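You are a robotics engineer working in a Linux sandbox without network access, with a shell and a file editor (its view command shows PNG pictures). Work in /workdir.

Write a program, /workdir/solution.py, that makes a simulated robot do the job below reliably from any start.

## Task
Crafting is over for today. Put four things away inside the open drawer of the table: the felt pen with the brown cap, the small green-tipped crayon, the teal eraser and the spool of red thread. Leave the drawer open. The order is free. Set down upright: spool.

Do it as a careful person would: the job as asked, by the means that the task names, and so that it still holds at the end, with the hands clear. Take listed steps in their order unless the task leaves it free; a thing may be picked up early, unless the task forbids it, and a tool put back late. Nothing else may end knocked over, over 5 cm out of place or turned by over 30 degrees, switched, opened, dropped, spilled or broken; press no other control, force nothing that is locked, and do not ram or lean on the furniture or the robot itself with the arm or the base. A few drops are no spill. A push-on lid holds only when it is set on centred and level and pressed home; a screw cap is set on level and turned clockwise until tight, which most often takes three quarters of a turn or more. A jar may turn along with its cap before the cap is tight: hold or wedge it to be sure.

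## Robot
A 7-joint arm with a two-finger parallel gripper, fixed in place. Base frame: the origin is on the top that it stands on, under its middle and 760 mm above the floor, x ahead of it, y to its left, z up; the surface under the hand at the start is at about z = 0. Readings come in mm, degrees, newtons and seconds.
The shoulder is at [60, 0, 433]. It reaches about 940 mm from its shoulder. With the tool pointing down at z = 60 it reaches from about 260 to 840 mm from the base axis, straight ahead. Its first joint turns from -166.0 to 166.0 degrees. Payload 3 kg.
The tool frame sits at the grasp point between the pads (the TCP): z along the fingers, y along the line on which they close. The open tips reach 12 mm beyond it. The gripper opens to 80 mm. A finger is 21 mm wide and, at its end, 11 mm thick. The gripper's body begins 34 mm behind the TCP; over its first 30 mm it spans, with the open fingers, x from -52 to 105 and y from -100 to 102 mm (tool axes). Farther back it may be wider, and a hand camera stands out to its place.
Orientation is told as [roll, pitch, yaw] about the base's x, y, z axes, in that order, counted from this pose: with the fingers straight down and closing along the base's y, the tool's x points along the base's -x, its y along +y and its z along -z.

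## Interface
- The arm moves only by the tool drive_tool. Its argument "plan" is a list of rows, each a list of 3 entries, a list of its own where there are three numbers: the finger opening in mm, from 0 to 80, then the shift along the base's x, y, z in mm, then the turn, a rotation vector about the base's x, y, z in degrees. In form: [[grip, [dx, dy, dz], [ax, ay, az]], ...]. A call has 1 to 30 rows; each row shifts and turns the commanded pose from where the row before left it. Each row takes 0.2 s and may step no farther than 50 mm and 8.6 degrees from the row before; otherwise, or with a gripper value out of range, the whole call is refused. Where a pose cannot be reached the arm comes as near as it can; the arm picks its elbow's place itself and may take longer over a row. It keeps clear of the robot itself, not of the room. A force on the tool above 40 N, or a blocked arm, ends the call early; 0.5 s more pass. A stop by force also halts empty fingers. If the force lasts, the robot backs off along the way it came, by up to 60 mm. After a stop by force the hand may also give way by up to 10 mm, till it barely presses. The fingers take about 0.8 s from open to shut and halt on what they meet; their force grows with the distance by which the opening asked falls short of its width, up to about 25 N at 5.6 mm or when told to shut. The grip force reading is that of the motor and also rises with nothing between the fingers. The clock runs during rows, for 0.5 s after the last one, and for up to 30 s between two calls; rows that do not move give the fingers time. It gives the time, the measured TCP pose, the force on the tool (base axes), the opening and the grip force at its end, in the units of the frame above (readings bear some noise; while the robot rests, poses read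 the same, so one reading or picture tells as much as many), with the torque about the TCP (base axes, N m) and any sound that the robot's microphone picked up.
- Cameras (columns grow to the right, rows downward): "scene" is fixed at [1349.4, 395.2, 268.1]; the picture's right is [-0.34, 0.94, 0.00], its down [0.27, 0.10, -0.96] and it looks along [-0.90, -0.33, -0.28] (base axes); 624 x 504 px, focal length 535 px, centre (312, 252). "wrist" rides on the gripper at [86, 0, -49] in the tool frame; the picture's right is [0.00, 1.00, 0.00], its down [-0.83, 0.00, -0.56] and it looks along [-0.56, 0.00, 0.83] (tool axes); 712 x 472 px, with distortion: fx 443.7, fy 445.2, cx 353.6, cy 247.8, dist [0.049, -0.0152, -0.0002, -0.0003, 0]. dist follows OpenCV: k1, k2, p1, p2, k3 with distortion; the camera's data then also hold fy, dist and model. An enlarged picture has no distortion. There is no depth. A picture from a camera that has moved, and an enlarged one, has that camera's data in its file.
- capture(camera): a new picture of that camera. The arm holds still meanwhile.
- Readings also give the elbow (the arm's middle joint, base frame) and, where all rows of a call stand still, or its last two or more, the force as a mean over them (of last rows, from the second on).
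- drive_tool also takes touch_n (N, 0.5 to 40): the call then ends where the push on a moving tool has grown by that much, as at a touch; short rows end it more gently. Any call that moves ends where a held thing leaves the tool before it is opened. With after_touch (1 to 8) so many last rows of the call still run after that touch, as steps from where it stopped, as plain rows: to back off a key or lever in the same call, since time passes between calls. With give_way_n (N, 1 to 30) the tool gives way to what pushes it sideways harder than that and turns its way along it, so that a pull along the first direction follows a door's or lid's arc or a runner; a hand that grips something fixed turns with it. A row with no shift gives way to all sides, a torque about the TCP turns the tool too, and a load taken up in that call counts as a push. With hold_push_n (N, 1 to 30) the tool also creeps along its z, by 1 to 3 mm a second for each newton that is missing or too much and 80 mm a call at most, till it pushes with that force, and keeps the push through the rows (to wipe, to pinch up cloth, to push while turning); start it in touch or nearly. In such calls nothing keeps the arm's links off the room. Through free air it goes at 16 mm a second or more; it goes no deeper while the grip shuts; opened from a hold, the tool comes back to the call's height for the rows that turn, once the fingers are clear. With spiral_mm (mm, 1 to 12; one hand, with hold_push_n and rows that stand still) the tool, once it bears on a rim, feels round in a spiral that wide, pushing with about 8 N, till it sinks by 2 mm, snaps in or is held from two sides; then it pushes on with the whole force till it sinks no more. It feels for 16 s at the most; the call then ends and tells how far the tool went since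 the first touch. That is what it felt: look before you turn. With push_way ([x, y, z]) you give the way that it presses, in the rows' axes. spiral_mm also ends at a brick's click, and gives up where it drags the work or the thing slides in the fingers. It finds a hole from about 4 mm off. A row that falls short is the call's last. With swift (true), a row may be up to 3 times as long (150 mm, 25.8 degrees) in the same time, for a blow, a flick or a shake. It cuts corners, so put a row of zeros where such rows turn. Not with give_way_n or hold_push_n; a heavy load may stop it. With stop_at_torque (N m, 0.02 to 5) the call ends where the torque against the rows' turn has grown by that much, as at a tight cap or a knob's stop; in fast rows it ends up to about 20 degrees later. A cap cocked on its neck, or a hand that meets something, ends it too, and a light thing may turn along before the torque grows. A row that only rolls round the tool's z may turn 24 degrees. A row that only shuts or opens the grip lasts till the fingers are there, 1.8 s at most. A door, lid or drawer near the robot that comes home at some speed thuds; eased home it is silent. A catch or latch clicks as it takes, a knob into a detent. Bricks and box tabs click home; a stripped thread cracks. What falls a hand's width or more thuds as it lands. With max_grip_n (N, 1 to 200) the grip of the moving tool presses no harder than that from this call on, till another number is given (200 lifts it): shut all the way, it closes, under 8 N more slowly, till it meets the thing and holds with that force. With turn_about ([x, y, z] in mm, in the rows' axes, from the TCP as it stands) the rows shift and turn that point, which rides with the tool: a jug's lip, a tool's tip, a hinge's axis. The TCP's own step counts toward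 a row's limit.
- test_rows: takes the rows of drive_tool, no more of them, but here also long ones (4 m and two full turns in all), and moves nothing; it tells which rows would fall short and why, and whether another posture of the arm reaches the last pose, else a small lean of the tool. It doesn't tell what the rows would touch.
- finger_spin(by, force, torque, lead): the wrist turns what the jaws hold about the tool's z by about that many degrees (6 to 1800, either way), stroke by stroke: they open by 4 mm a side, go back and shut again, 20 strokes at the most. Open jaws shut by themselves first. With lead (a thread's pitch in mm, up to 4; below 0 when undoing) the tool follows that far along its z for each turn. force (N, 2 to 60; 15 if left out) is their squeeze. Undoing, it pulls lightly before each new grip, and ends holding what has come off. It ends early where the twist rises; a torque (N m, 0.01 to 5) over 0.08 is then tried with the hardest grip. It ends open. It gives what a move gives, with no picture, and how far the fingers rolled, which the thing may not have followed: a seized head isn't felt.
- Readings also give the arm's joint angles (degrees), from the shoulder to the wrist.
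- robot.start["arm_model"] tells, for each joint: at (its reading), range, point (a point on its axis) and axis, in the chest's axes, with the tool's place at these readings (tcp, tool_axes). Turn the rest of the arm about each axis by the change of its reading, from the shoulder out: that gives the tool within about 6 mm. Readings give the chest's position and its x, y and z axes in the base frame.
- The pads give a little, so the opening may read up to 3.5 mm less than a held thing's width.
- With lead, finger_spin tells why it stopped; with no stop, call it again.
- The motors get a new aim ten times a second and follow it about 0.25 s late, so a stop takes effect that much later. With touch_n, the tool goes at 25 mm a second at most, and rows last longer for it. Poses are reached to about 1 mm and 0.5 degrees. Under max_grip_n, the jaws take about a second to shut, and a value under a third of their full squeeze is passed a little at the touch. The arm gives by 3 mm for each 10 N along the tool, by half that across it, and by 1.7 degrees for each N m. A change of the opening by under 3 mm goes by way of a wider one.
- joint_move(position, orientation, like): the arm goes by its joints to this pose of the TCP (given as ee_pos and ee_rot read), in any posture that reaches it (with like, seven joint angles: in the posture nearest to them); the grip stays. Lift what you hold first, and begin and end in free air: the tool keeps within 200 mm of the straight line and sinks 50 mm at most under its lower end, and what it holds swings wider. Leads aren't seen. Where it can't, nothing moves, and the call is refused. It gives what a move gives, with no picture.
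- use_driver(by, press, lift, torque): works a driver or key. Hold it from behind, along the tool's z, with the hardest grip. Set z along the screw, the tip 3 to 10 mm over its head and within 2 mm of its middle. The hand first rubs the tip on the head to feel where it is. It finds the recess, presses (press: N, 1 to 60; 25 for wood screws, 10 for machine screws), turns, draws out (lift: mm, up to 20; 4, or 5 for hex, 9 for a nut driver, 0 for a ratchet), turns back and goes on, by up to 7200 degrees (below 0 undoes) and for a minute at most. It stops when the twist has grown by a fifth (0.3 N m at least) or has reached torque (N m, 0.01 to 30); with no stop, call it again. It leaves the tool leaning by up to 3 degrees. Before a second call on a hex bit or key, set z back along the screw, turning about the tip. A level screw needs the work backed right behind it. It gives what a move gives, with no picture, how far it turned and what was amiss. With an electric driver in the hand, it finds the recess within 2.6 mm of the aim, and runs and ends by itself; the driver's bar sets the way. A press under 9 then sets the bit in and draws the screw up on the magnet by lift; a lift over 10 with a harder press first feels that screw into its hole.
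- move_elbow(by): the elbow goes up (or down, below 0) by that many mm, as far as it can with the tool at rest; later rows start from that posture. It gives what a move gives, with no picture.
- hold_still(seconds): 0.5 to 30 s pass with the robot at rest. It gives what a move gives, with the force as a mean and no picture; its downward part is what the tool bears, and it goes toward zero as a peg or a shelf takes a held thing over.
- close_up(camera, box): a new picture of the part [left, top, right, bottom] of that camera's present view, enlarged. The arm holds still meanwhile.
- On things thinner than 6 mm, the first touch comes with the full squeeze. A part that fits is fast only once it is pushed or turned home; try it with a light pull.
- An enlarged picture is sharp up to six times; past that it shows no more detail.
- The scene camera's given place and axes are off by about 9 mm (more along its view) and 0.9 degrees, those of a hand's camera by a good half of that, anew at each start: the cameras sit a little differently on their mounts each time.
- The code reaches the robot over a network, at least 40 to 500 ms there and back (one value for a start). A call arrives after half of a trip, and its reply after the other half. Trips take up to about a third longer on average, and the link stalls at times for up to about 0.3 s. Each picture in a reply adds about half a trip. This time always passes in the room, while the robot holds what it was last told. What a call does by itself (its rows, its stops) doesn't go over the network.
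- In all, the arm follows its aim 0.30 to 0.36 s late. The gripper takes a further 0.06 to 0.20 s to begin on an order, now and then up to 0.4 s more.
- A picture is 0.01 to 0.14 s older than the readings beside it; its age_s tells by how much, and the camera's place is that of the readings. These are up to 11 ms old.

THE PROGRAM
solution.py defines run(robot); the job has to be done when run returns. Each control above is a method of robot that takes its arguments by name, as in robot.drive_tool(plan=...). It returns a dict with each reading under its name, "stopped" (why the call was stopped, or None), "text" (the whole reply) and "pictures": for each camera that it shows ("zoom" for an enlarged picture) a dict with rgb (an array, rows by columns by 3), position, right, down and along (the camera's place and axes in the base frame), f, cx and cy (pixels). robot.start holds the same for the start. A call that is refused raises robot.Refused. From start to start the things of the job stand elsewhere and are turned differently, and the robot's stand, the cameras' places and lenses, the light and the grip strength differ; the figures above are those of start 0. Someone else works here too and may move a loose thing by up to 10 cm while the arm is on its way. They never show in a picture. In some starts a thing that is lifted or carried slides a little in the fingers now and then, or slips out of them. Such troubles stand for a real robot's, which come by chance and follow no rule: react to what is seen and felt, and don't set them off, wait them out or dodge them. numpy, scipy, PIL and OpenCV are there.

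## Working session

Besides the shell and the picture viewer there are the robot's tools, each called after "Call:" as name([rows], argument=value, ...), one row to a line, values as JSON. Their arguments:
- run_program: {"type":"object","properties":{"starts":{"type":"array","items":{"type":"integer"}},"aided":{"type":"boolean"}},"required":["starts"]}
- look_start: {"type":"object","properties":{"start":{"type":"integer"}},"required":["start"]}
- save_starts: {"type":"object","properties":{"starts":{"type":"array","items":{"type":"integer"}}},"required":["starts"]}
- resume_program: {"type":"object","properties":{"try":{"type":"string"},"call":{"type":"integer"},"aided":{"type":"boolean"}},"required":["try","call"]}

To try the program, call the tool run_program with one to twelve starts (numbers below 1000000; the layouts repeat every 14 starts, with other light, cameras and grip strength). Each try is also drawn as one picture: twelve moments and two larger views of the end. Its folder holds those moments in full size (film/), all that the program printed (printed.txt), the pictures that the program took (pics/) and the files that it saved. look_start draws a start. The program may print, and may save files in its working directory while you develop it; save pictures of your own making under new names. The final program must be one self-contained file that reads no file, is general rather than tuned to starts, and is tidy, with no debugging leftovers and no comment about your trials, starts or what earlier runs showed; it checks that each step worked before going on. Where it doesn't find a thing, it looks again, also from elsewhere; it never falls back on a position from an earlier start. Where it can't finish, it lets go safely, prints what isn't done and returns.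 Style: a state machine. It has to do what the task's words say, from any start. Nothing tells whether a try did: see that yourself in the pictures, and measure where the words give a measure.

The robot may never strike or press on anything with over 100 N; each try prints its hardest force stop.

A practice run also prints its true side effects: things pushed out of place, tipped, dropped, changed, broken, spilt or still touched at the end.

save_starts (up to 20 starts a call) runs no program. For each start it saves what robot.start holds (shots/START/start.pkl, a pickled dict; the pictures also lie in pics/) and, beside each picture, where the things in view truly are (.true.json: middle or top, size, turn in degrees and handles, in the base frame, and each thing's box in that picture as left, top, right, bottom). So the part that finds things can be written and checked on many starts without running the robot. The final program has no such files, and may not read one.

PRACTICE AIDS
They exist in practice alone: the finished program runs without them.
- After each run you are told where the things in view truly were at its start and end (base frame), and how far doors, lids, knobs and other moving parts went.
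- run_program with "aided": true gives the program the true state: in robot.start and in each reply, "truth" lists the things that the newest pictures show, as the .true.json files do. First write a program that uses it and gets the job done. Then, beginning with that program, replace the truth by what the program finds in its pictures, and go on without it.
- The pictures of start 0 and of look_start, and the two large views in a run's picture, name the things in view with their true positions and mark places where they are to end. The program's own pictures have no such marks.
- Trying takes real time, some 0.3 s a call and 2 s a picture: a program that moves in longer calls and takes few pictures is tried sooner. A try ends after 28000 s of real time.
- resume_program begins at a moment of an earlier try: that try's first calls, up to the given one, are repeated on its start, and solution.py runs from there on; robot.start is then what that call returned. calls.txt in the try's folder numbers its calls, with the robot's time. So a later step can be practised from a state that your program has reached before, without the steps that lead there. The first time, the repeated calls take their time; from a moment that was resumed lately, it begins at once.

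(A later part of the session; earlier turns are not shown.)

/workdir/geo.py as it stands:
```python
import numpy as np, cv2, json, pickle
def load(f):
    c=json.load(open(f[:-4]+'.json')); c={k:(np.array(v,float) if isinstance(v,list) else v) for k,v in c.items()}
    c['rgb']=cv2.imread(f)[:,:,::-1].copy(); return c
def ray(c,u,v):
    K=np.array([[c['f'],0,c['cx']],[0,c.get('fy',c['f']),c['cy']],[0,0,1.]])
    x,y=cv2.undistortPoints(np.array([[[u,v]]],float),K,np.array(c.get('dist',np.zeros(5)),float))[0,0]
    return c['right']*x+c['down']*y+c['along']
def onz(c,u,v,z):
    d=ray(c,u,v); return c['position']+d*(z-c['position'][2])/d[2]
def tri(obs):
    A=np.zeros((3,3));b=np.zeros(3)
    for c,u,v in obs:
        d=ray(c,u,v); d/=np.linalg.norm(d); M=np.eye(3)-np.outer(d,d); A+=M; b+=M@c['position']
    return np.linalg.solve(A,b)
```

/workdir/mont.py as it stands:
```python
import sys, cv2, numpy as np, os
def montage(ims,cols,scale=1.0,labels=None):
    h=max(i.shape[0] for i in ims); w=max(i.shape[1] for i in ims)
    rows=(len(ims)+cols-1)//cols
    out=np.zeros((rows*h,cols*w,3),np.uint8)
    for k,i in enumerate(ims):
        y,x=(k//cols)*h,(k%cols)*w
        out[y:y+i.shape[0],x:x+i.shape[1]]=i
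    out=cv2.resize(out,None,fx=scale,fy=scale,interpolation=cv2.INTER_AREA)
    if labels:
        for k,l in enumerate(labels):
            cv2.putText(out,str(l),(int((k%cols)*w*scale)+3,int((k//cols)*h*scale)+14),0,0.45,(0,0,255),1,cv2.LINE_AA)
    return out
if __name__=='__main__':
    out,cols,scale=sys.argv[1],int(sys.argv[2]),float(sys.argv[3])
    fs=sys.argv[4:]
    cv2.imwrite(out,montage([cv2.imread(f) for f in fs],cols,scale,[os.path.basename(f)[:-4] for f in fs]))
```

View /workdir/viz/a.png

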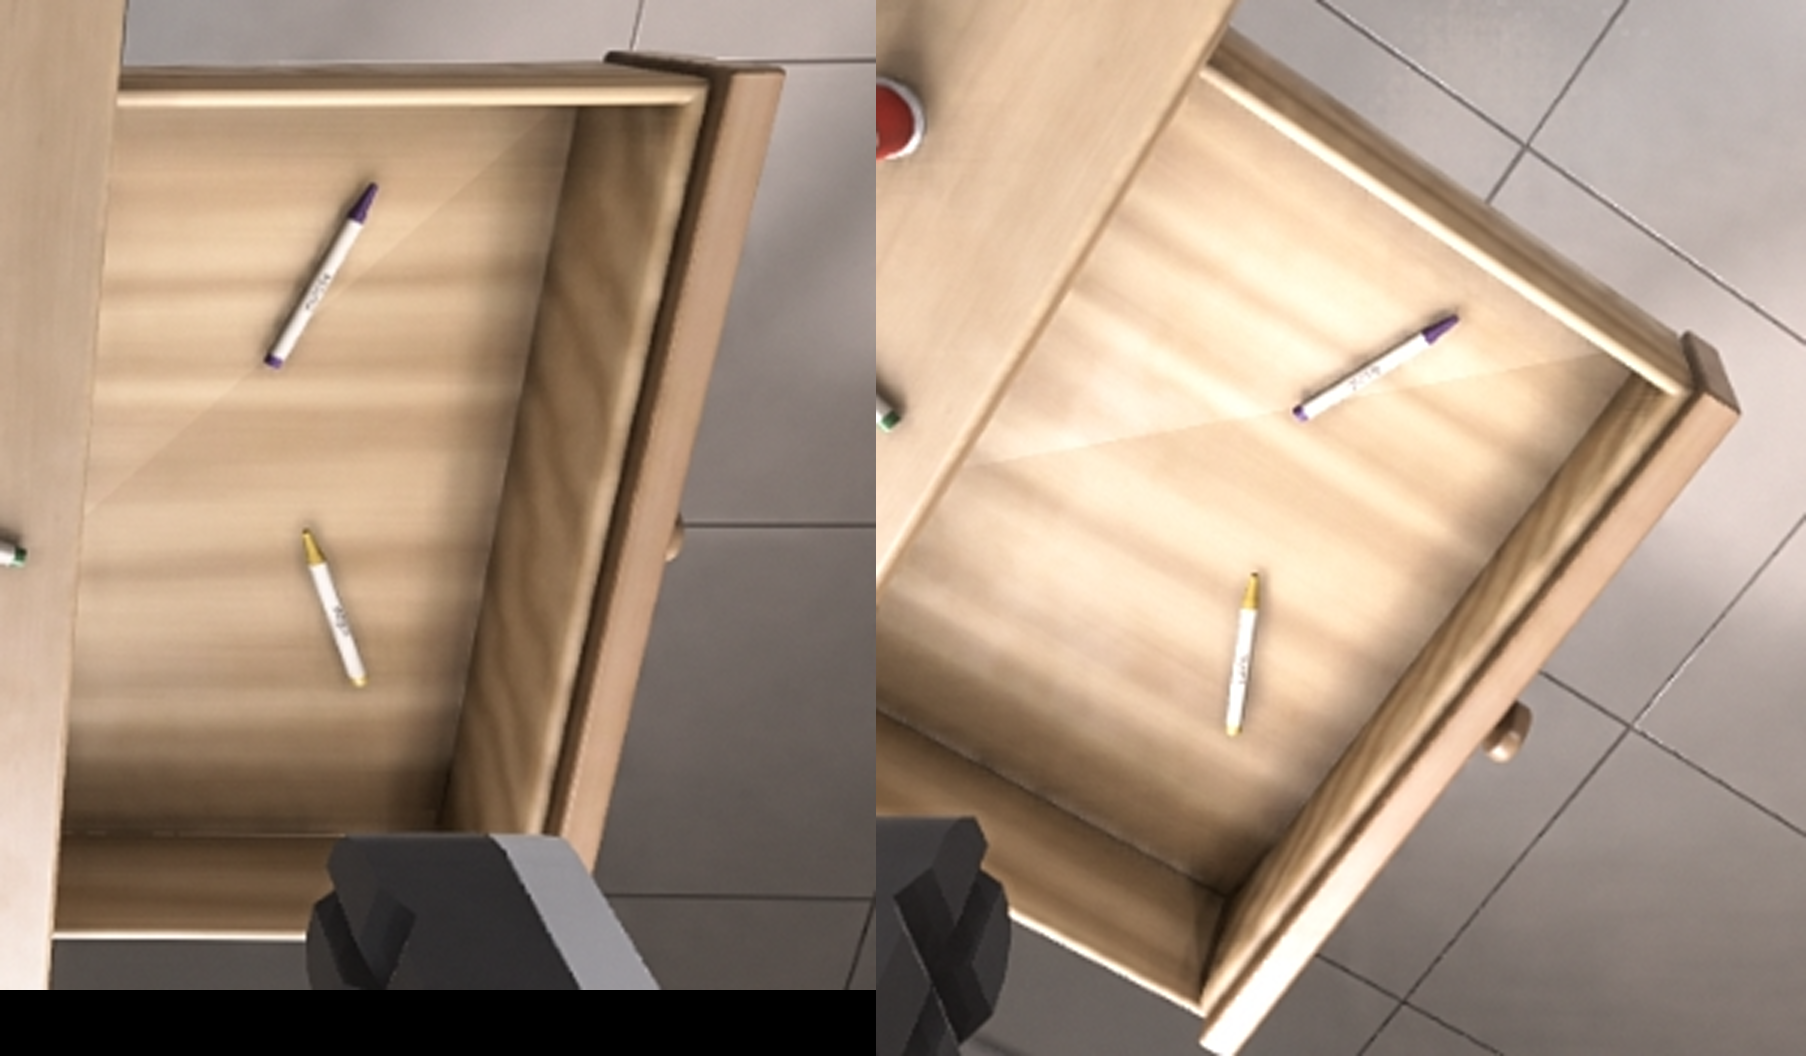

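```bash
cd /workdir; cat > probe_head.py <<'E'
import numpy as np, pickle, time, os, sys
from scipy.spatial.transform import Rotation as Rot
R0=np.diag([-1.,1,-1])
def rot_of(r): return Rot.from_euler('xyz',r['ee_rot'],degrees=True).as_matrix()@R0
def frame(yaw,pitch=0,roll=0): return Rot.from_euler('xyz',[roll,pitch,yaw],degrees=True).as_matrix()@R0
class A:
    def __init__(s,robot):
        s.robot=robot; s.last=robot.start; s.p=np.array(s.last['ee_pos'],float); s.R=rot_of(s.last); s.log=[]; s.grip=80
    def go(s,p,R,grip=None,step=45,say=False,hold=1,**k):
        if grip is not None: s.grip=grip
        d=np.array(p)-s.p; rv=Rot.from_matrix(R@s.R.T).as_rotvec(degrees=True)
        n=int(max(np.linalg.norm(d)/step,np.linalg.norm(rv)/8,0))+1
        rows=[[s.grip,list(d/n),list(rv/n)]]*n+[[s.grip,[0,0,0],[0,0,0]]]*hold
        for i in range(0,len(rows),30):
            s.last=s.robot.drive_tool(plan=rows[i:i+30],**k)
        l=s.last
        if say or l['stopped']: print('t',l['clock'],'want',np.round(p,1),'got',l['ee_pos'],l['ee_rot'],'F',l['contact_force'],'w',l['gripper_width'],l['grasp_force'],l['stopped'])
        s.p=np.array(p,float); s.R=R
        if l['stopped']: s.p=np.array(l['ee_pos'],float)
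    def cap(s,c='wrist',tag=''):
        r=s.robot.capture(camera=c); r['reading']={k:v for k,v in s.last.items() if k not in('pictures','truth')}; r['tag']=tag; s.log.append(r); return r
    def zoom(s,c,box,tag=''):
        r=s.robot.close_up(camera=c,box=box); r['reading']={k:v for k,v in s.last.items() if k not in('pictures','truth')}; r['tag']=tag; s.log.append(r); return r
    def save(s): pickle.dump(s.log,open('log.pkl','wb'))
E
cat probe_head.py > solution.py; cat >> solution.py <<'E'
def run(robot):
    a=A(robot)
    def view(cam,yaw,pitch,roll=0):
        R=frame(yaw,pitch,roll); a.go(np.array(cam)-R@[86,0,-49],R,say=True); a.cap()
    view([400,-50,450],0,15)
    view([350,-150,400],-40,25)
    view([250,-230,400],-60,50)
    view([280,0,450],0,55)
    view([280,220,450],40,50)
    view([560,230,400],0,25)
    view([620,100,350],90,20)
    view([620,330,300],-90,10)
    view([450,240,300],0,10)
    view([560,240,200],0,0)
    view([500,240,200],90,20)
    view([600,240,250],170,0)
    view([500,-100,300],90,0)
    view([500,-100,350],0,0)
    a.go([700,150,150],frame(0)); a.zoom('scene',[200,0,420,220])
    a.go([700,150,150],frame(110),say=True); a.zoom('scene',[200,0,420,220])
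    a.go([700,150,150],frame(20),say=True); a.zoom('scene',[200,0,420,220])
    a.save()
E
```

```text
(no output)
```

Call:
run_program(starts=[0])

```text
start 0: the program ran to its end; ended at 51 s after 34 calls; force stops 0; side effects: none; picture: runs/004_start0/film.png
truly, at the start (base frame, mm): felt pen middle [287.0, -252.0, 21.0], turned -127.0 degrees; table left drawer top [650.0, 200.0, -113.0], turned 180.0 degrees; crayon middle [613.0, 51.0, 4.0], turned -107.0 degrees; eraser middle [464.0, -14.0, 6.0], turned -117.0 degrees; thread spool middle [521.0, 40.0, 22.0], turned 30.0 degrees; card fence middle [349.0, -250.0, 16.0], turned 144.0 degrees; pen cap middle [224.0, -204.0, 22.0], turned -127.0 degrees
truly, at the end (base frame, mm): felt pen middle [287.0, -252.0, 21.0], turned -127.0 degrees; table left drawer top [650.0, 200.0, -113.0], turned 180.0 degrees; crayon middle [613.0, 51.0, 4.0], turned -107.0 degrees; eraser middle [464.0, -14.0, 6.0], turned -117.0 degrees; thread spool middle [521.0, 40.0, 22.0], turned 30.0 degrees; left table drawer middle [650.0, 213.0, -90.0], slid to 310.0 (shut 0.0, open 310.0); crayon middle [708.0, 272.0, -109.0], turned -156.0 degrees; crayon middle [539.0, 244.0, -109.0], turned 157.0 degrees; sponge middle [840.0, -190.0, 16.0]; art brush middle [767.0, -262.0, 5.0], turned -176.0 degrees
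truly, parts that move: glue gun trigger turns from 0 (shut) to 24 (open) degrees: -0 at the start, -0 to -0 on the way, -0 at the end; wire stand turns from 0 (shut) to 125 (open) degrees: -0 at the start, -0 to -0 on the way, -0 at the end; left table drawer slides from 0 (shut) to 310 (open) mm: 310 at the start, 310 to 310 on the way, 310 at the end
t 1.6 want [470.4 -50.  380.4] got [471.7, -49.9, 381.1] [0.1, 14.8, 0.1] F [0.2, -1.4, -0.7] w 80.3 0.1 None
t 3.8 want [ 393.8 -186.8  319.2] got [394.4, -186.2, 318.1] [0.1, 24.8, -40.1] F [-0.8, -0.7, 0.4] w 80.3 0.1 None
t 5.7 want [ 258.9 -245.4  302.6] got [259.7, -245.2, 302.9] [0.2, 50.0, -59.9] F [-0.5, 0.1, 0.3] w 80.3 0.1 None
t 8.3 want [289.2   0.  351.4] got [290.3, -0.6, 349.7] [-0.4, 55.1, -0.5] F [-0.4, 0.1, 0.2] w 80.3 0.1 None
t 10.6 want [293.6 231.4 352.6] got [292.9, 232.6, 353.4] [0.1, 50.1, 40.1] F [0.2, -0.1, -0.3] w 80.3 0.0 None
t 13.2 want [617.2 230.  319.2] got [618.1, 231.3, 318.5] [-0.3, 25.1, -0.2] F [-0.2, -0.4, 0.5] w 80.3 0.0 None
t 16.7 want [620.  164.1 274.5] got [620.7, 164.7, 275.7] [0.1, 19.9, 90.0] F [0.0, 0.3, -0.2] w 80.3 0.1 None
t 22.3 want [620.  253.8 236.8] got [619.8, 253.6, 236.8] [0.2, 9.9, -90.1] F [-0.6, -0.6, 0.3] w 80.3 0.0 None
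t 25.8 want [526.2 240.  236.8] got [526.3, 238.8, 237.2] [0.0, 10.2, -0.2] F [0.3, -0.4, -0.5] w 80.3 0.1 None
t 27.6 want [646. 240. 151.] got [645.1, 239.4, 150.3] [0.0, -0.1, -0.2] F [0.2, -0.1, -0.3] w 80.3 0.0 None
t 31.1 want [500.  304.1 124.5] got [499.3, 303.5, 123.9] [0.1, 20.1, 89.9] F [-0.3, -0.3, 0.5] w 80.3 0.1 None
t 34.3 want [515.3 254.9 201. ] got [515.0, 254.0, 202.9] [-0.2, 0.2, 169.9] F [0.6, -0.2, 0.2] w 80.3 0.0 None
t 37.6 want [500. -14. 251.] got [502.1, -15.7, 251.6] [0.0, -0.1, 89.8] F [-0.1, 0.4, -0.3] w 80.3 0.0 None
t 41.0 want [ 586. -100.  301.] got [586.0, -100.8, 301.2] [0.2, 0.1, -0.2] F [-0.2, 0.0, 0.4] w 80.3 0.1 None
t 47.3 want [700 150 150] got [700.1, 149.1, 150.9] [0.1, 0.1, 109.9] F [0.6, -0.2, -0.3] w 80.3 0.0 None
t 50.8 want [700 150 150] got [700.5, 148.8, 150.9] [0.2, -0.1, 20.0] F [0.3, 0.5, -0.6] w 80.3 0.1 None
```

```bash
cd /workdir; P=runs/004_start0/pics; ls $P/*.png | tr '\n' ' '; python3 mont.py viz/a.png 3 0.7 $(ls $P/*_wrist.png | tail -n +2) ; python3 mont.py viz/b.png 3 1 $P/*zoom.png
```

```text
runs/004_start0/pics/000_scene.png runs/004_start0/pics/000_wrist.png runs/004_start0/pics/002_wrist.png runs/004_start0/pics/004_wrist.png runs/004_start0/pics/007_wrist.png runs/004_start0/pics/009_wrist.png runs/004_start0/pics/011_wrist.png runs/004_start0/pics/014_wrist.png runs/004_start0/pics/016_wrist.png runs/004_start0/pics/019_wrist.png runs/004_start0/pics/021_wrist.png runs/004_start0/pics/024_wrist.png runs/004_start0/pics/026_wrist.png runs/004_start0/pics/029_wrist.png runs/004_start0/pics/031_wrist.png runs/004_start0/pics/034_wrist.png runs/004_start0/pics/036_zoom.png runs/004_start0/pics/039_zoom.png runs/004_start0/pics/041_zoom.png 
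```

View /workdir/viz/a.png

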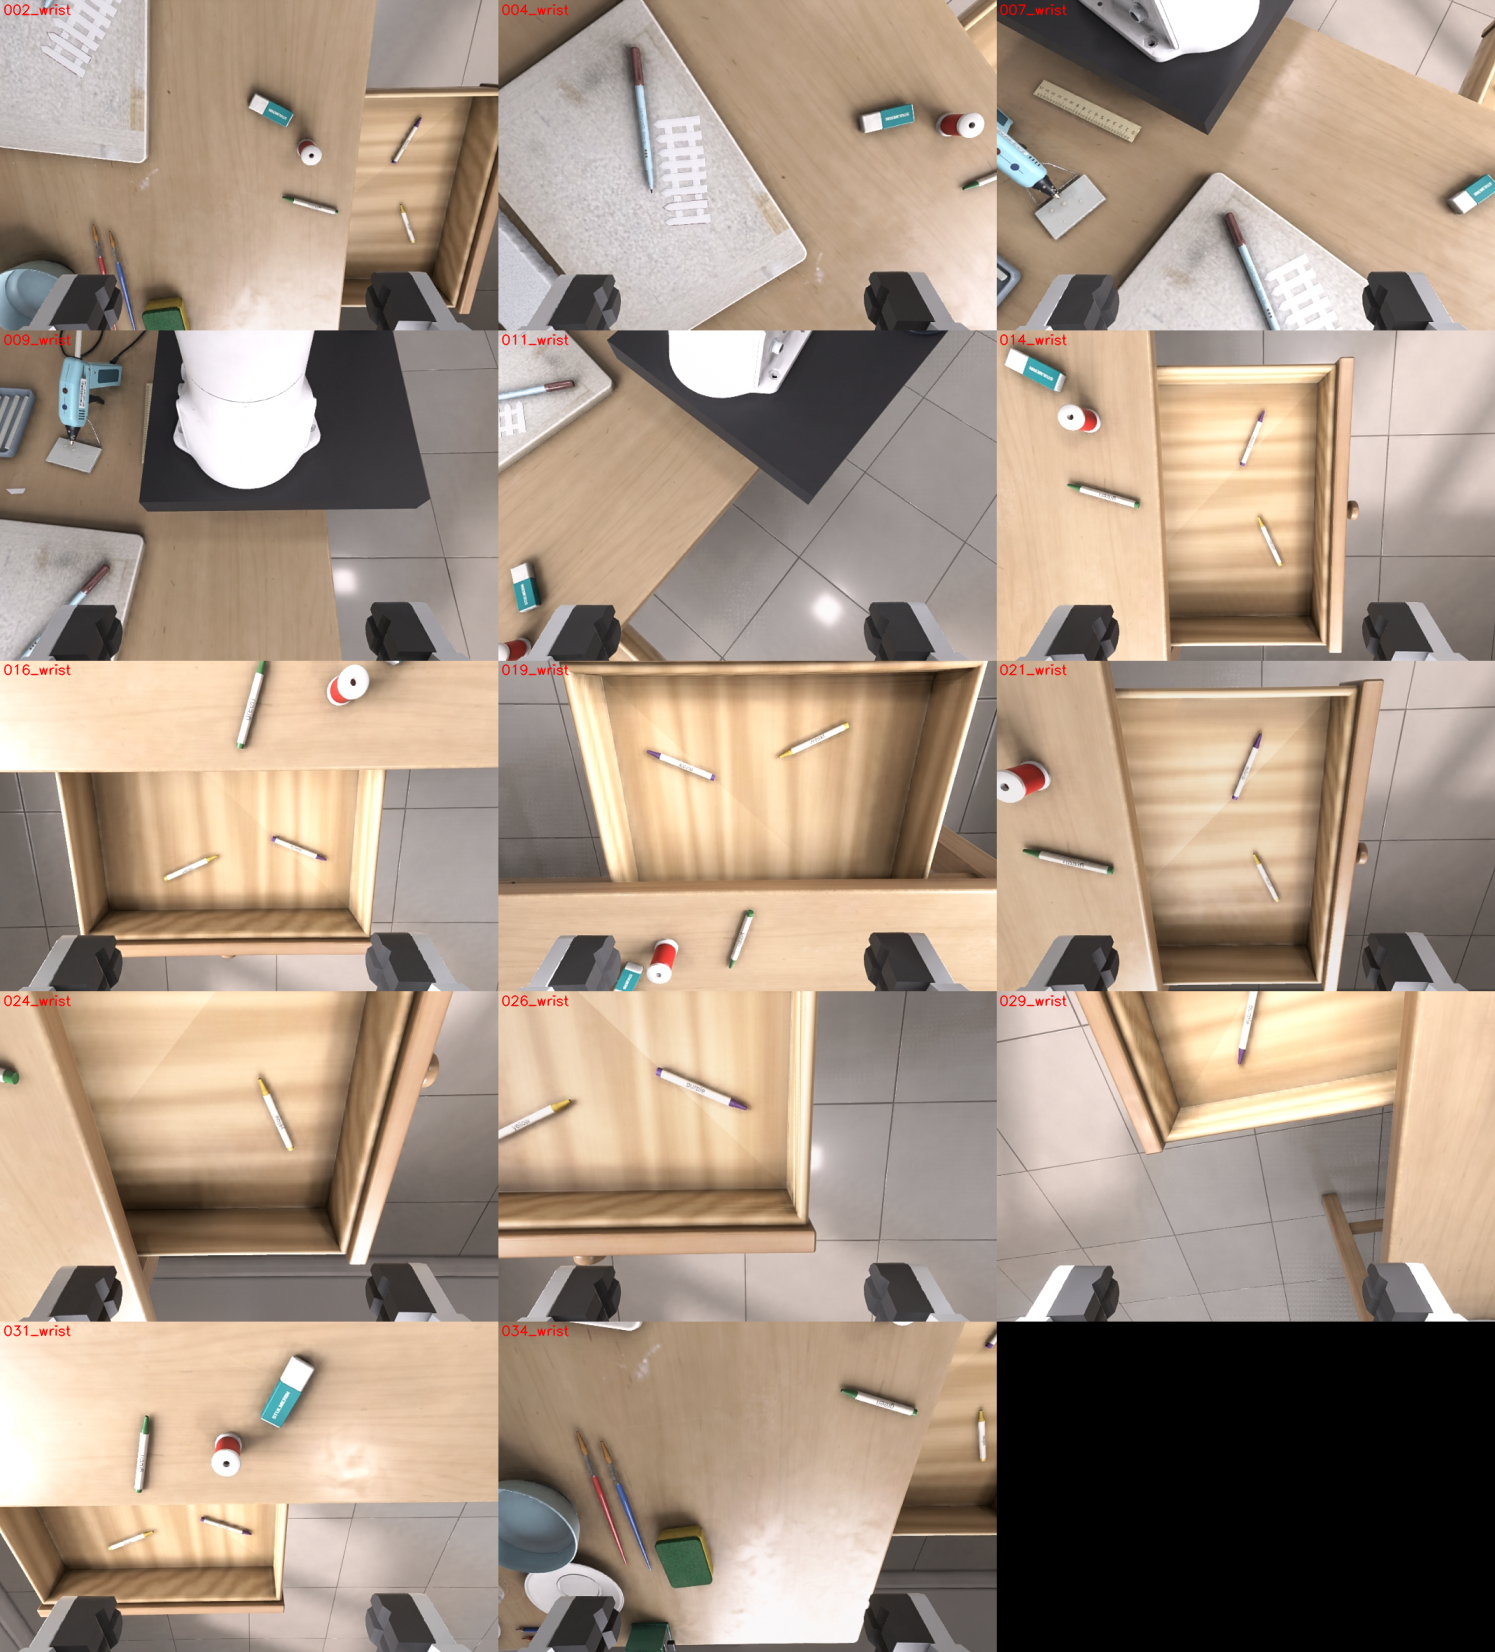

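View /workdir/viz/b.png

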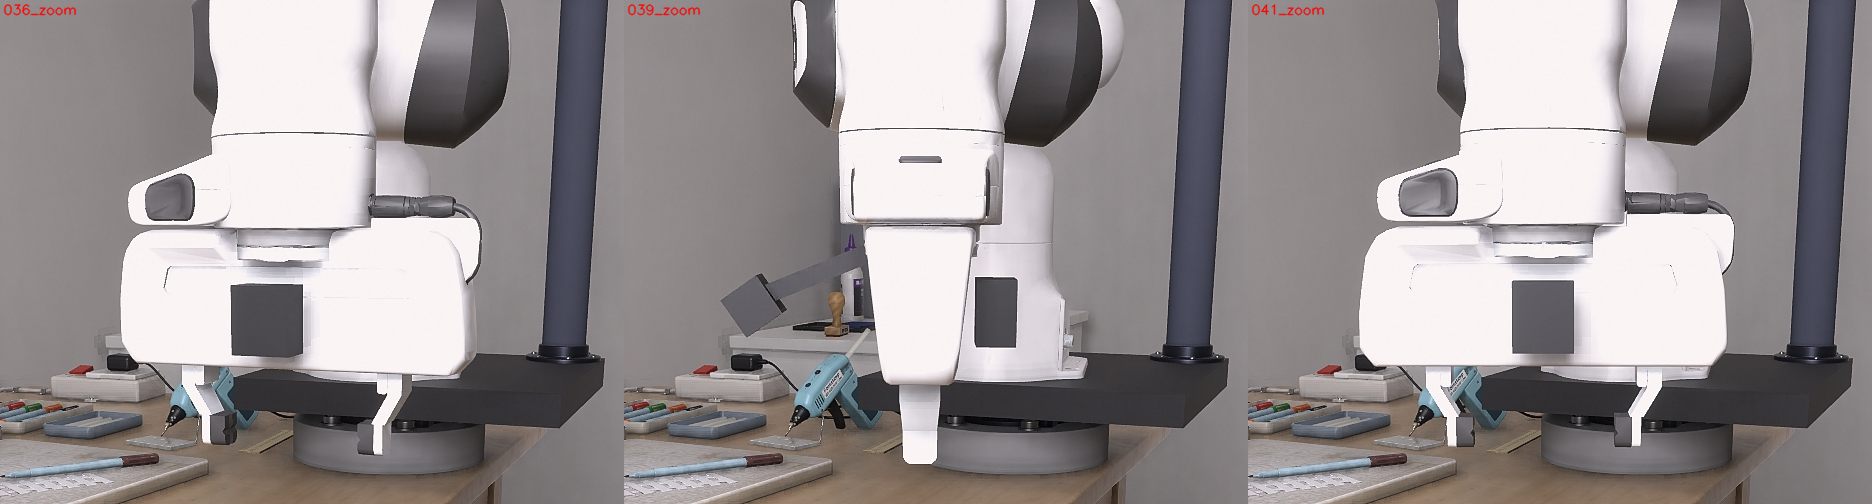

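```bash
cd /workdir; cat > calib0.py <<'E'
from geo import *
import itertools, time
from scipy.spatial.transform import Rotation as Rot
from scipy.optimize import least_squares
np.set_printoptions(precision=2,suppress=True)
log=pickle.load(open('runs/004_start0/log.pkl','rb'))
V=[r['pictures']['wrist'] for r in log if 'wrist' in r['pictures']]
R0=np.diag([-1.,1,-1])
for r in log[:3]:
    R=Rot.from_euler('xyz',r['reading']['ee_rot'],degrees=True).as_matrix()@R0; c=r['pictures']['wrist']
    print(R.T@(c['position']-r['reading']['ee_pos']), R.T@c['right'],R.T@c['along'])
sift=cv2.SIFT_create(1500,contrastThreshold=0.01)
F=[]
t=time.time()
for c in V:
    g=cv2.cvtColor(c['rgb'],cv2.COLOR_RGB2GRAY); m=np.full(g.shape,255,np.uint8); m[380:,:190]=0; m[380:,510:]=0
    k,d=sift.detectAndCompute(g,m)
    p=np.array([x.pt for x in k])-0.25
    F.append((p,d))
print(time.time()-t,[len(f[0]) for f in F])
def und(c,p,fs=1,dc=(0,0)):
    K=np.array([[c['f']*fs,0,c['cx']+dc[0]],[0,c['fy']*fs,c['cy']+dc[1]],[0,0,1.]])
    q=cv2.undistortPoints(p[:,None].astype(float),K,c['dist'])[:,0]; return np.c_[q,np.ones(len(q))]
M=[]
for i,j in itertools.combinations(range(len(V)),2):
    for a,b in cv2.BFMatcher().knnMatch(F[i][1],F[j][1],k=2):
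        if a.distance<0.75*b.distance: M.append((i,j,*F[i][0][a.queryIdx],*F[j][0][a.trainIdx]))
M=np.array(M); I,J=M[:,0].astype(int),M[:,1].astype(int)
C=np.array([c['position'] for c in V]); RR=np.array([np.c_[c['right'],c['down'],c['along']] for c in V])
def ev(x,sel):
    dR=Rot.from_rotvec(x[3:6],degrees=True).as_matrix(); fs=1+x[6]/100 if len(x)>6 else 1
    o=[]
    for K,p in ((I[sel],M[sel,2:4]),(J[sel],M[sel,4:6])):
        d=np.einsum('nij,nj->ni',RR[K]@dR,und(V[0],p,fs)); o+=[C[K]+RR[K]@x[:3],d/np.linalg.norm(d,axis=1)[:,None]]
    a,da,b,db=o; n=np.cross(da,db); nn=np.linalg.norm(n,axis=1)
    ta=np.sum(np.cross(b-a,db)*n,1)/nn**2; tb=np.sum(np.cross(b-a,da)*n,1)/nn**2
    gap=np.sum((b-a)*n,1)/nn
    return gap/np.hypot(ta,tb)*444,(a+da*ta[:,None]+b+db*tb[:,None])/2,np.minimum(ta,tb)
x=np.zeros(6); al=np.ones(len(M),bool)
for th in (12,4,2,1.5):
    e,P,t=ev(x,al); sel=(abs(e)<th)&(t>100)&(P[:,2]>-200)
    x=least_squares(lambda x:ev(x,sel)[0],x,loss='cauchy',f_scale=0.5).x
    print(th,sel.sum(),x,np.median(abs(ev(x,sel)[0])))
e,P,t=ev(x,sel); h,b=np.histogram(P[:,2],np.arange(-130,50,2)); print([(int(bb),int(hh)) for hh,bb in zip(h,b) if hh>8])
print(least_squares(lambda x:ev(x,sel)[0],np.r_[x,0],loss='cauchy',f_scale=0.5).x)
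dR=Rot.from_rotvec(x[3:6],degrees=True).as_matrix()
for c,R in zip(V,RR):
    c['position']=c['position']+R@x[:3]; c['right'],c['down'],c['along']=(R@dR).T
pickle.dump(V,open('V0.pkl','wb'))
E
python3 calib0.py
```

```text
[ 86.67   0.41 -49.3 ] [0. 1. 0.] [-0.56  0.    0.83]
[ 86.69  -0.05 -49.17] [0. 1. 0.] [-0.56 -0.    0.83]
[ 87.01  -0.35 -48.93] [0. 1. 0.] [-0.56 -0.    0.83]
1.8909564018249512 [1337, 1363, 1365, 755, 745, 472, 423, 516, 427, 292, 250, 493, 379, 465]
12 2266 [ 1.33  1.81 -1.74  0.03  0.02  0.55] 0.2587501191790268
4 2123 [ 1.32  1.8  -1.74  0.02  0.03  0.55] 0.23900206649079228
2 2014 [ 1.29  1.77 -1.73  0.02  0.03  0.55] 0.22650229024559293
1.5 1942 [ 1.3   1.79 -1.74  0.02  0.03  0.55] 0.21700464132034306
[(-122, 15), (-118, 14), (-116, 42), (-114, 91), (-112, 80), (-110, 54), (-108, 60), (-106, 42), (-104, 21), (-8, 9), (-4, 12), (-2, 58), (0, 120), (2, 32), (4, 28), (6, 17), (8, 27), (10, 28), (12, 34), (14, 171), (16, 717), (18, 73)]
[ 1.38  1.8  -4.38  0.02  0.01  0.56  0.72]
```

```bash
cd /workdir; cat >> geo.py <<'E'
def proj(c,P):
    Q=(np.asarray(P,float)-c['position'])@np.c_[c['right'],c['down'],c['along']]
    z=np.maximum(Q[...,2],1e-3); x,y=Q[...,0]/z,Q[...,1]/z
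    k=c.get('dist',np.zeros(5)); r2=np.minimum(x*x+y*y,2); g=1+k[0]*r2+k[1]*r2*r2
    return np.stack([c['f']*(x*g+2*k[2]*x*y+k[3]*(r2+2*x*x))+c['cx'],c.get('fy',c['f'])*(y*g+k[2]*(r2+2*y*y)+2*k[3]*x*y)+c['cy']],-1)
E
cat > /tmp/x.py <<'E'
from geo import *
V=pickle.load(open('V0.pkl','rb'))
def section(kind,rng,zs,along,views):
    acc=[];
    A,Z=np.meshgrid(rng,zs)
    for k in views:
        c=V[k]; g=np.log(c['rgb'].astype(np.float32)+15); g[380:,20:190]=np.nan; g[380:,510:690]=np.nan
        s=[]
        for t in along:
            P=np.stack([np.full_like(A,t),A,Z],-1) if kind=='v' else np.stack([A,np.full_like(A,t),Z],-1)
            uv=proj(c,P+[650,200,0]).astype(np.float32)
            s.append(cv2.remap(g,uv[...,0],uv[...,1],cv2.INTER_LINEAR,borderValue=(np.nan,)*3))
        m=np.nanmedian(np.array(s),0); gx,gy=np.gradient(m,axis=1),np.gradient(m,axis=0)
        e=np.sqrt((gx**2+gy**2).sum(-1)); acc.append(np.nan_to_num(np.clip(e/0.12,0,1))**0.7)
    im=np.mean(acc,0); im=(np.clip(im/im.max(),0,1)*255).astype(np.uint8)
    im=cv2.cvtColor(cv2.resize(im,None,fx=2,fy=2),cv2.COLOR_GRAY2BGR)
    for i,a in enumerate(rng):
        if a%10==0: cv2.line(im,(2*i,0),(2*i,8),(0,255,0)); 
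        if a%20==0: cv2.putText(im,str(int(a)),(2*i-10,22),0,0.4,(0,255,0))
    for i,a in enumerate(zs):
        if a%10==0: cv2.line(im,(0,2*i),(8,2*i),(0,255,0)); cv2.putText(im,str(int(a)),(10,2*i+4),0,0.4,(0,255,0))
    return im
import warnings; warnings.simplefilter('ignore')
zs=np.arange(20,-140,-.5); vs=[0,5,6,7,8,9,10,11,12,13]
a=section('v',np.arange(-130,-30,.5),zs,np.arange(-160,160,10.),vs)
b=section('v',np.arange(110,210,.5),zs,np.arange(-160,160,10.),vs)
c=section('u',np.arange(-240,-140,.5),zs,np.arange(-40,130,6.),vs)
d=section('u',np.arange(140,240,.5),zs,np.arange(-40,130,6.),vs)
cv2.imwrite('viz/a.png',np.hstack([a,b,c,d]))
np.set_printoptions(precision=1,suppress=True)
s=1/0.7
def pt(k,x,y): return (V[k],(x-(k%3)*498.4)*s,(y-(k//3)*330.4)*s)
print('plate',tri([pt(2,1208,134),pt(3,145,511),pt(4,613,361)]), onz(*pt(3,139,503),100), onz(*pt(3,430,499),100),onz(*pt(4,608,341),100),onz(*pt(4,811,502),100),onz(*pt(2,1207,133),70),onz(*pt(3,418,507),70))
E
PYTHONPATH=. python3 /tmp/x.py
```

```text
Traceback (most recent call last):
  File "/tmp/x.py", line 1, in <module>
    from geo import *
  File "/workdir/geo.py", line 1, in <module>
    import numpy as np, cv2, json, pickle
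ModuleNotFoundError: No module named 'cv2'
```

View /workdir/viz/a.png

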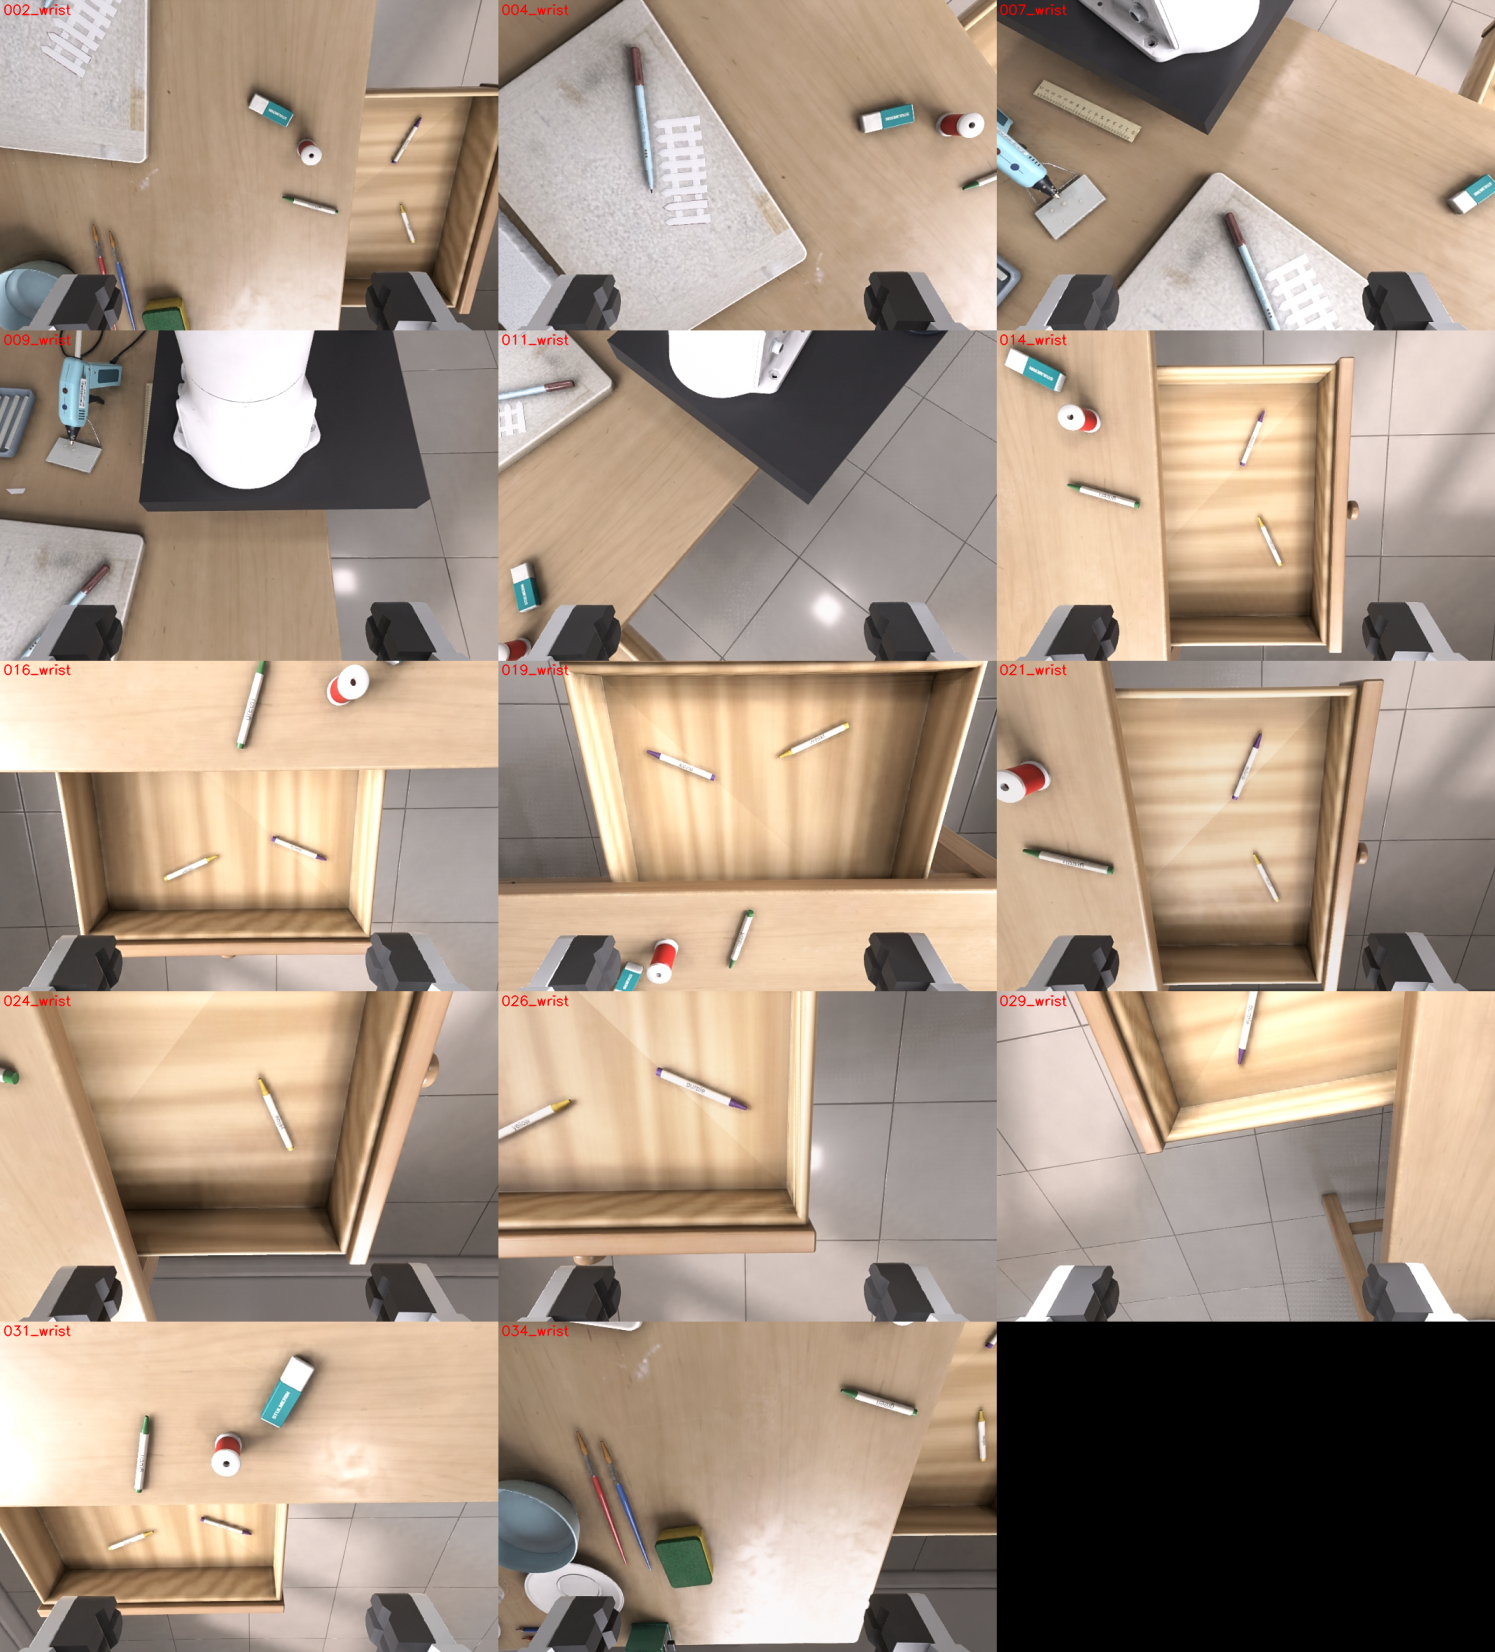

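```bash
cd /workdir; python3 - < /tmp/x.py
```

```text
plate [ 149.2 -130.4   72.2] [ 146.4 -130.4  100. ] [145.8 217.3 100. ] [ 145.4 -129.8  100. ] [152.2 217.6 100. ] [ 144.3 -128.4   70. ] [144.8 218.5  70. ]
```

View /workdir/viz/a.png

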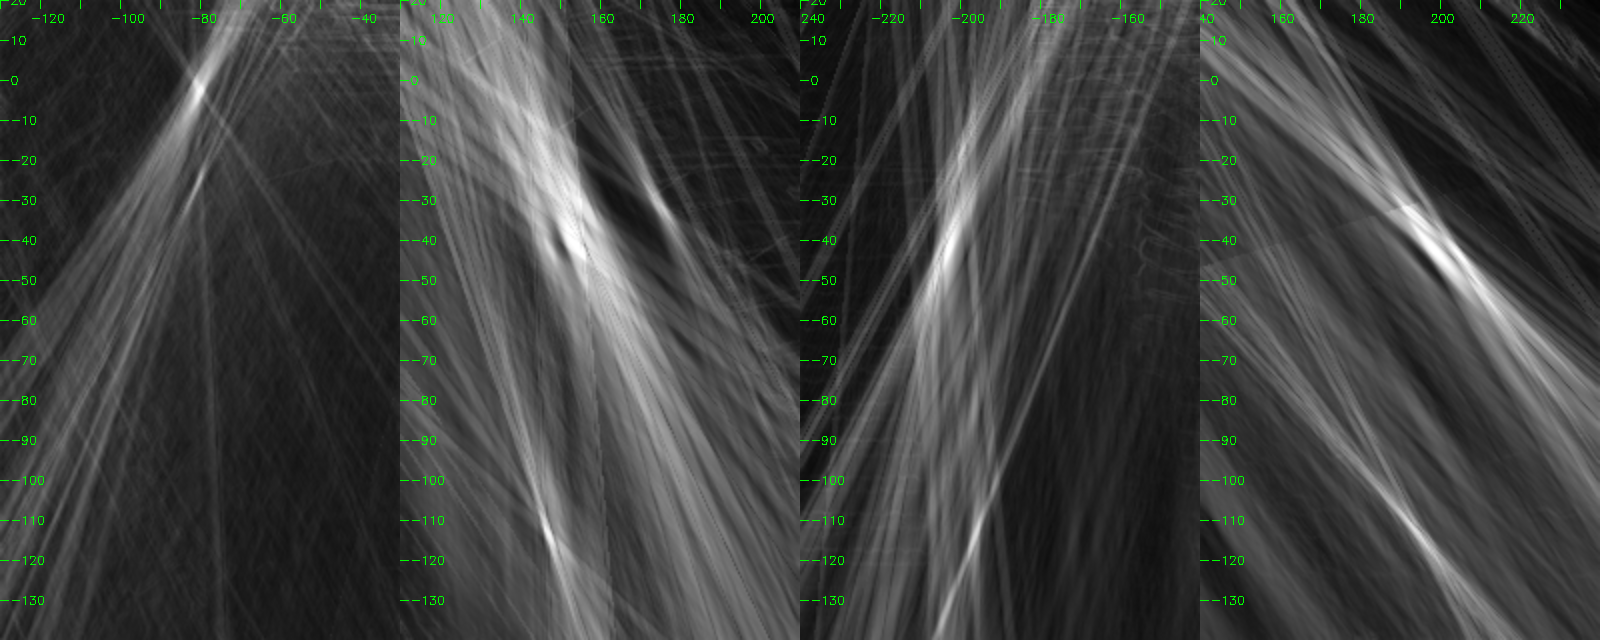

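```bash
cd /workdir; cat probe_head.py > solution.py; cat >> solution.py <<'E'
def run(robot):
    a=A(robot)
    T={t['name']:t for t in robot.start['truth']}
    sc=robot.start['pictures']['scene']
    def zoom(p,h=45):
        q=np.array(p)-sc['position']; u=sc['cx']+sc['f']*(q@sc['right'])/(q@sc['along']); v=sc['cy']+sc['f']*(q@sc['down'])/(q@sc['along'])
        a.zoom('scene',[int(u-h*1.24),int(v-h),int(u+h*1.24),int(v+h)])
    a.go(a.p,a.R,grip=40,hold=4); a.zoom('wrist',[200,330,500,471])
    for name,w,tip,off,dest in (('felt pen',26,2,14,(610,220)),('crayon',26,1,0,(640,190)),('eraser',40,1.5,0,(680,190)),('thread spool',50,20,0,(580,185))):
        t=T[name]; c=np.array(t['centre']); yaw=t['yaw']; z0=t['foot_top_z'][0]
        if name=='felt pen':
            d=np.array(T['pen cap']['centre'])-c; d/=np.linalg.norm(d); c=c+d*off; yaw=np.degrees(np.arctan2(d[1],d[0]))
        if name=='thread spool': yaw=90
        yaw=(yaw+60)%180-60; R=frame(yaw)
        print('==',name,yaw)
        a.go([c[0],c[1],120],R,grip=w); a.cap()
        a.go([c[0],c[1],z0+12+tip+5],R,say=True)
        if name!='thread spool':
            a.go([c[0],c[1],z0+12-4],R,step=1,touch_n=2,say=True); print(a.last['text'] if name=='crayon' else '')
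            a.go(a.p+[0,0,tip],R,say=True)
        else: a.go([c[0],c[1],z0+12+tip],R,say=True)
        a.cap()
        a.go(a.p,R,grip=0,say=True); a.cap(); zoom(a.p)
        a.go([c[0],c[1],90],R,say=True,step=20); a.cap()
        a.go([*dest,90],frame(90),say=True,step=25)
        a.go([*dest,-113+12+tip+8],frame(90),say=True,step=20); a.cap()
        a.go([*dest,-113+12+tip-6],frame(90),step=1,touch_n=2,say=True); zoom(a.p,60)
        wd=a.last['gripper_width']
        a.go(a.p,a.R,grip=wd+12,say=True); a.cap()
        a.go([*dest,120],a.R,step=30); r=a.cap()
        print([(x['name'],x.get('centre'),x.get('yaw'),x.get('tilt')) for x in r['truth']])
    a.save()
E
```

```text
(no output)
```

Call:
run_program(starts=[0], aided=true)

```text
start 0: the program ran to its end; ended at 92 s after 85 calls; force stops 4, the hardest at 40 N; side effects: none; picture: runs/005_start0/film.png
truly, at the start (base frame, mm): felt pen middle [287.0, -252.0, 21.0], turned -127.0 degrees; table left drawer top [650.0, 200.0, -113.0], turned 180.0 degrees; crayon middle [613.0, 51.0, 4.0], turned -107.0 degrees; eraser middle [464.0, -14.0, 6.0], turned -117.0 degrees; thread spool middle [521.0, 40.0, 22.0], turned 30.0 degrees; card fence middle [349.0, -250.0, 16.0], turned 144.0 degrees; pen cap middle [224.0, -204.0, 22.0], turned -127.0 degrees
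truly, at the end (base frame, mm): felt pen middle [610.0, 231.0, -108.0], turned 0.0 degrees; table left drawer top [650.0, 200.0, -113.0], turned 180.0 degrees; crayon middle [688.0, 40.0, 4.0], turned -100.0 degrees; eraser middle [682.0, 189.0, -107.0], turned -91.0 degrees; thread spool middle [581.0, 184.0, -91.0], turned 29.0 degrees; left table drawer middle [650.0, 213.0, -90.0], slid to 310.0 (shut 0.0, open 310.0); pen cap middle [610.0, 153.0, -107.0], turned 0.0 degrees; crayon middle [539.0, 244.0, -109.0], turned 157.0 degrees; crayon middle [708.0, 272.0, -109.0], turned -156.0 degrees
truly, parts that move: right table drawer slides from 0 (shut) to 310 (open) mm: 0 at the start, 0 to 0 on the way, 0 at the end; glue gun trigger turns from 0 (shut) to 24 (open) degrees: -0 at the start, -0 to -0 on the way, -0 at the end; wire stand turns from 0 (shut) to 125 (open) degrees: -0 at the start, -0 to -0 on the way, -0 at the end; left table drawer slides from 0 (shut) to 310 (open) mm: 310 at the start, 310 to 310 on the way, 310 at the end
s are from after the stop); the commanded pose is now the measured one
t 69.3 want [ 680.   190.  -105.5] got [681.9, 189.0, -52.5] [-0.2, 2.2, 89.5] F [1.0, -0.4, 0.8] w 20.9 25.0 stopped in row 4: the force on the tool changed by as much as was asked; the commanded pose now lies on the row's line, as far along as the tool got
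t 70.8 want [681.9 189.  -52.5] got [681.6, 189.6, -51.9] [0.0, 1.8, 89.5] F [0.7, -1.2, 1.4] w 33.0 0.0 None
[('felt pen', [610.0, 231.0, -108.0], 0.0, 91), ('table left drawer', None, 180.0, None), ('crayon', [688.0, 40.0, 4.0], -100.0, 98), ('eraser', [682.0, 189.0, -107.0], -91.0, 0), ('thread spool', [521.0, 40.0, 22.0], 30.0, 0), ('left table drawer', [650.0, 213.0, -90.0], None, None), ('pen cap', [610.0, 153.0, -107.0], 0.0, 90), ('crayon', [708.0, 272.0, -109.0], -156.0, 0), ('crayon', [539.0, 244.0, -109.0], 157.0, 0), ('sponge', [840.0, -190.0, 16.0], None, None)]
== thread spool 90
t 76.5 want [521.  40.  37.] got [519.2, 42.0, 35.4] [0.0, 1.7, 89.5] F [0.3, 0.7, 0.0] w 49.8 0.0 None
t 77.7 want [521.  40.  32.] got [520.4, 41.5, 30.9] [0.0, 1.7, 89.5] F [-0.1, 0.4, -0.2] w 49.8 0.1 None
t 79.3 want [521.  40.  32.] got [520.4, 41.5, 31.0] [0.0, 1.7, 89.5] F [-0.1, -0.3, 0.0] w 26.4 25.3 None
t 81.2 want [521.  40.  90.] got [519.9, 39.9, 88.3] [0.1, 1.7, 89.5] F [0.3, -0.2, -0.5] w 26.4 25.3 None
t 83.6 want [580 185  90] got [580.0, 186.3, 90.5] [-0.3, 1.6, 89.5] F [0.2, 0.5, -0.4] w 26.4 25.4 None
t 86.1 want [580 185 -73] got [580.2, 186.1, -51.9] [-0.3, 1.8, 89.5] F [-0.5, 0.5, -0.4] w 26.4 25.5 stopped in row 10: the force on the tool passed its limit at 40 N (the readings are from after the stop); the commanded pose is now the measured one
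t 88.4 want [580 185 -87] got [580.7, 185.7, -52.0] [-0.3, 1.8, 89.5] F [-0.2, 0.0, 0.3] w 26.4 24.8 stopped in row 3: the force on the tool changed by as much as was asked; the commanded pose now lies on the row's line, as far along as the tool got
t 89.9 want [580.7 185.7 -52. ] got [580.5, 186.4, -52.0] [-0.3, 1.8, 89.5] F [-0.2, 0.0, -0.2] w 38.8 0.0 None
[('felt pen', [610.0, 231.0, -108.0], 0.0, 91), ('table left drawer', None, 180.0, None), ('crayon', [688.0, 40.0, 4.0], -100.0, 98), ('eraser', [682.0, 189.0, -107.0], -91.0, 0), ('thread spool', [581.0, 184.0, -91.0], 29.0, 0), ('left table drawer', [650.0, 213.0, -90.0], None, None), ('pen cap', [610.0, 153.0, -107.0], 0.0, 90), ('crayon', [539.0, 244.0, -109.0], 157.0, 0), ('crayon', [708.0, 272.0, -109.0], -156.0, 0)]
```

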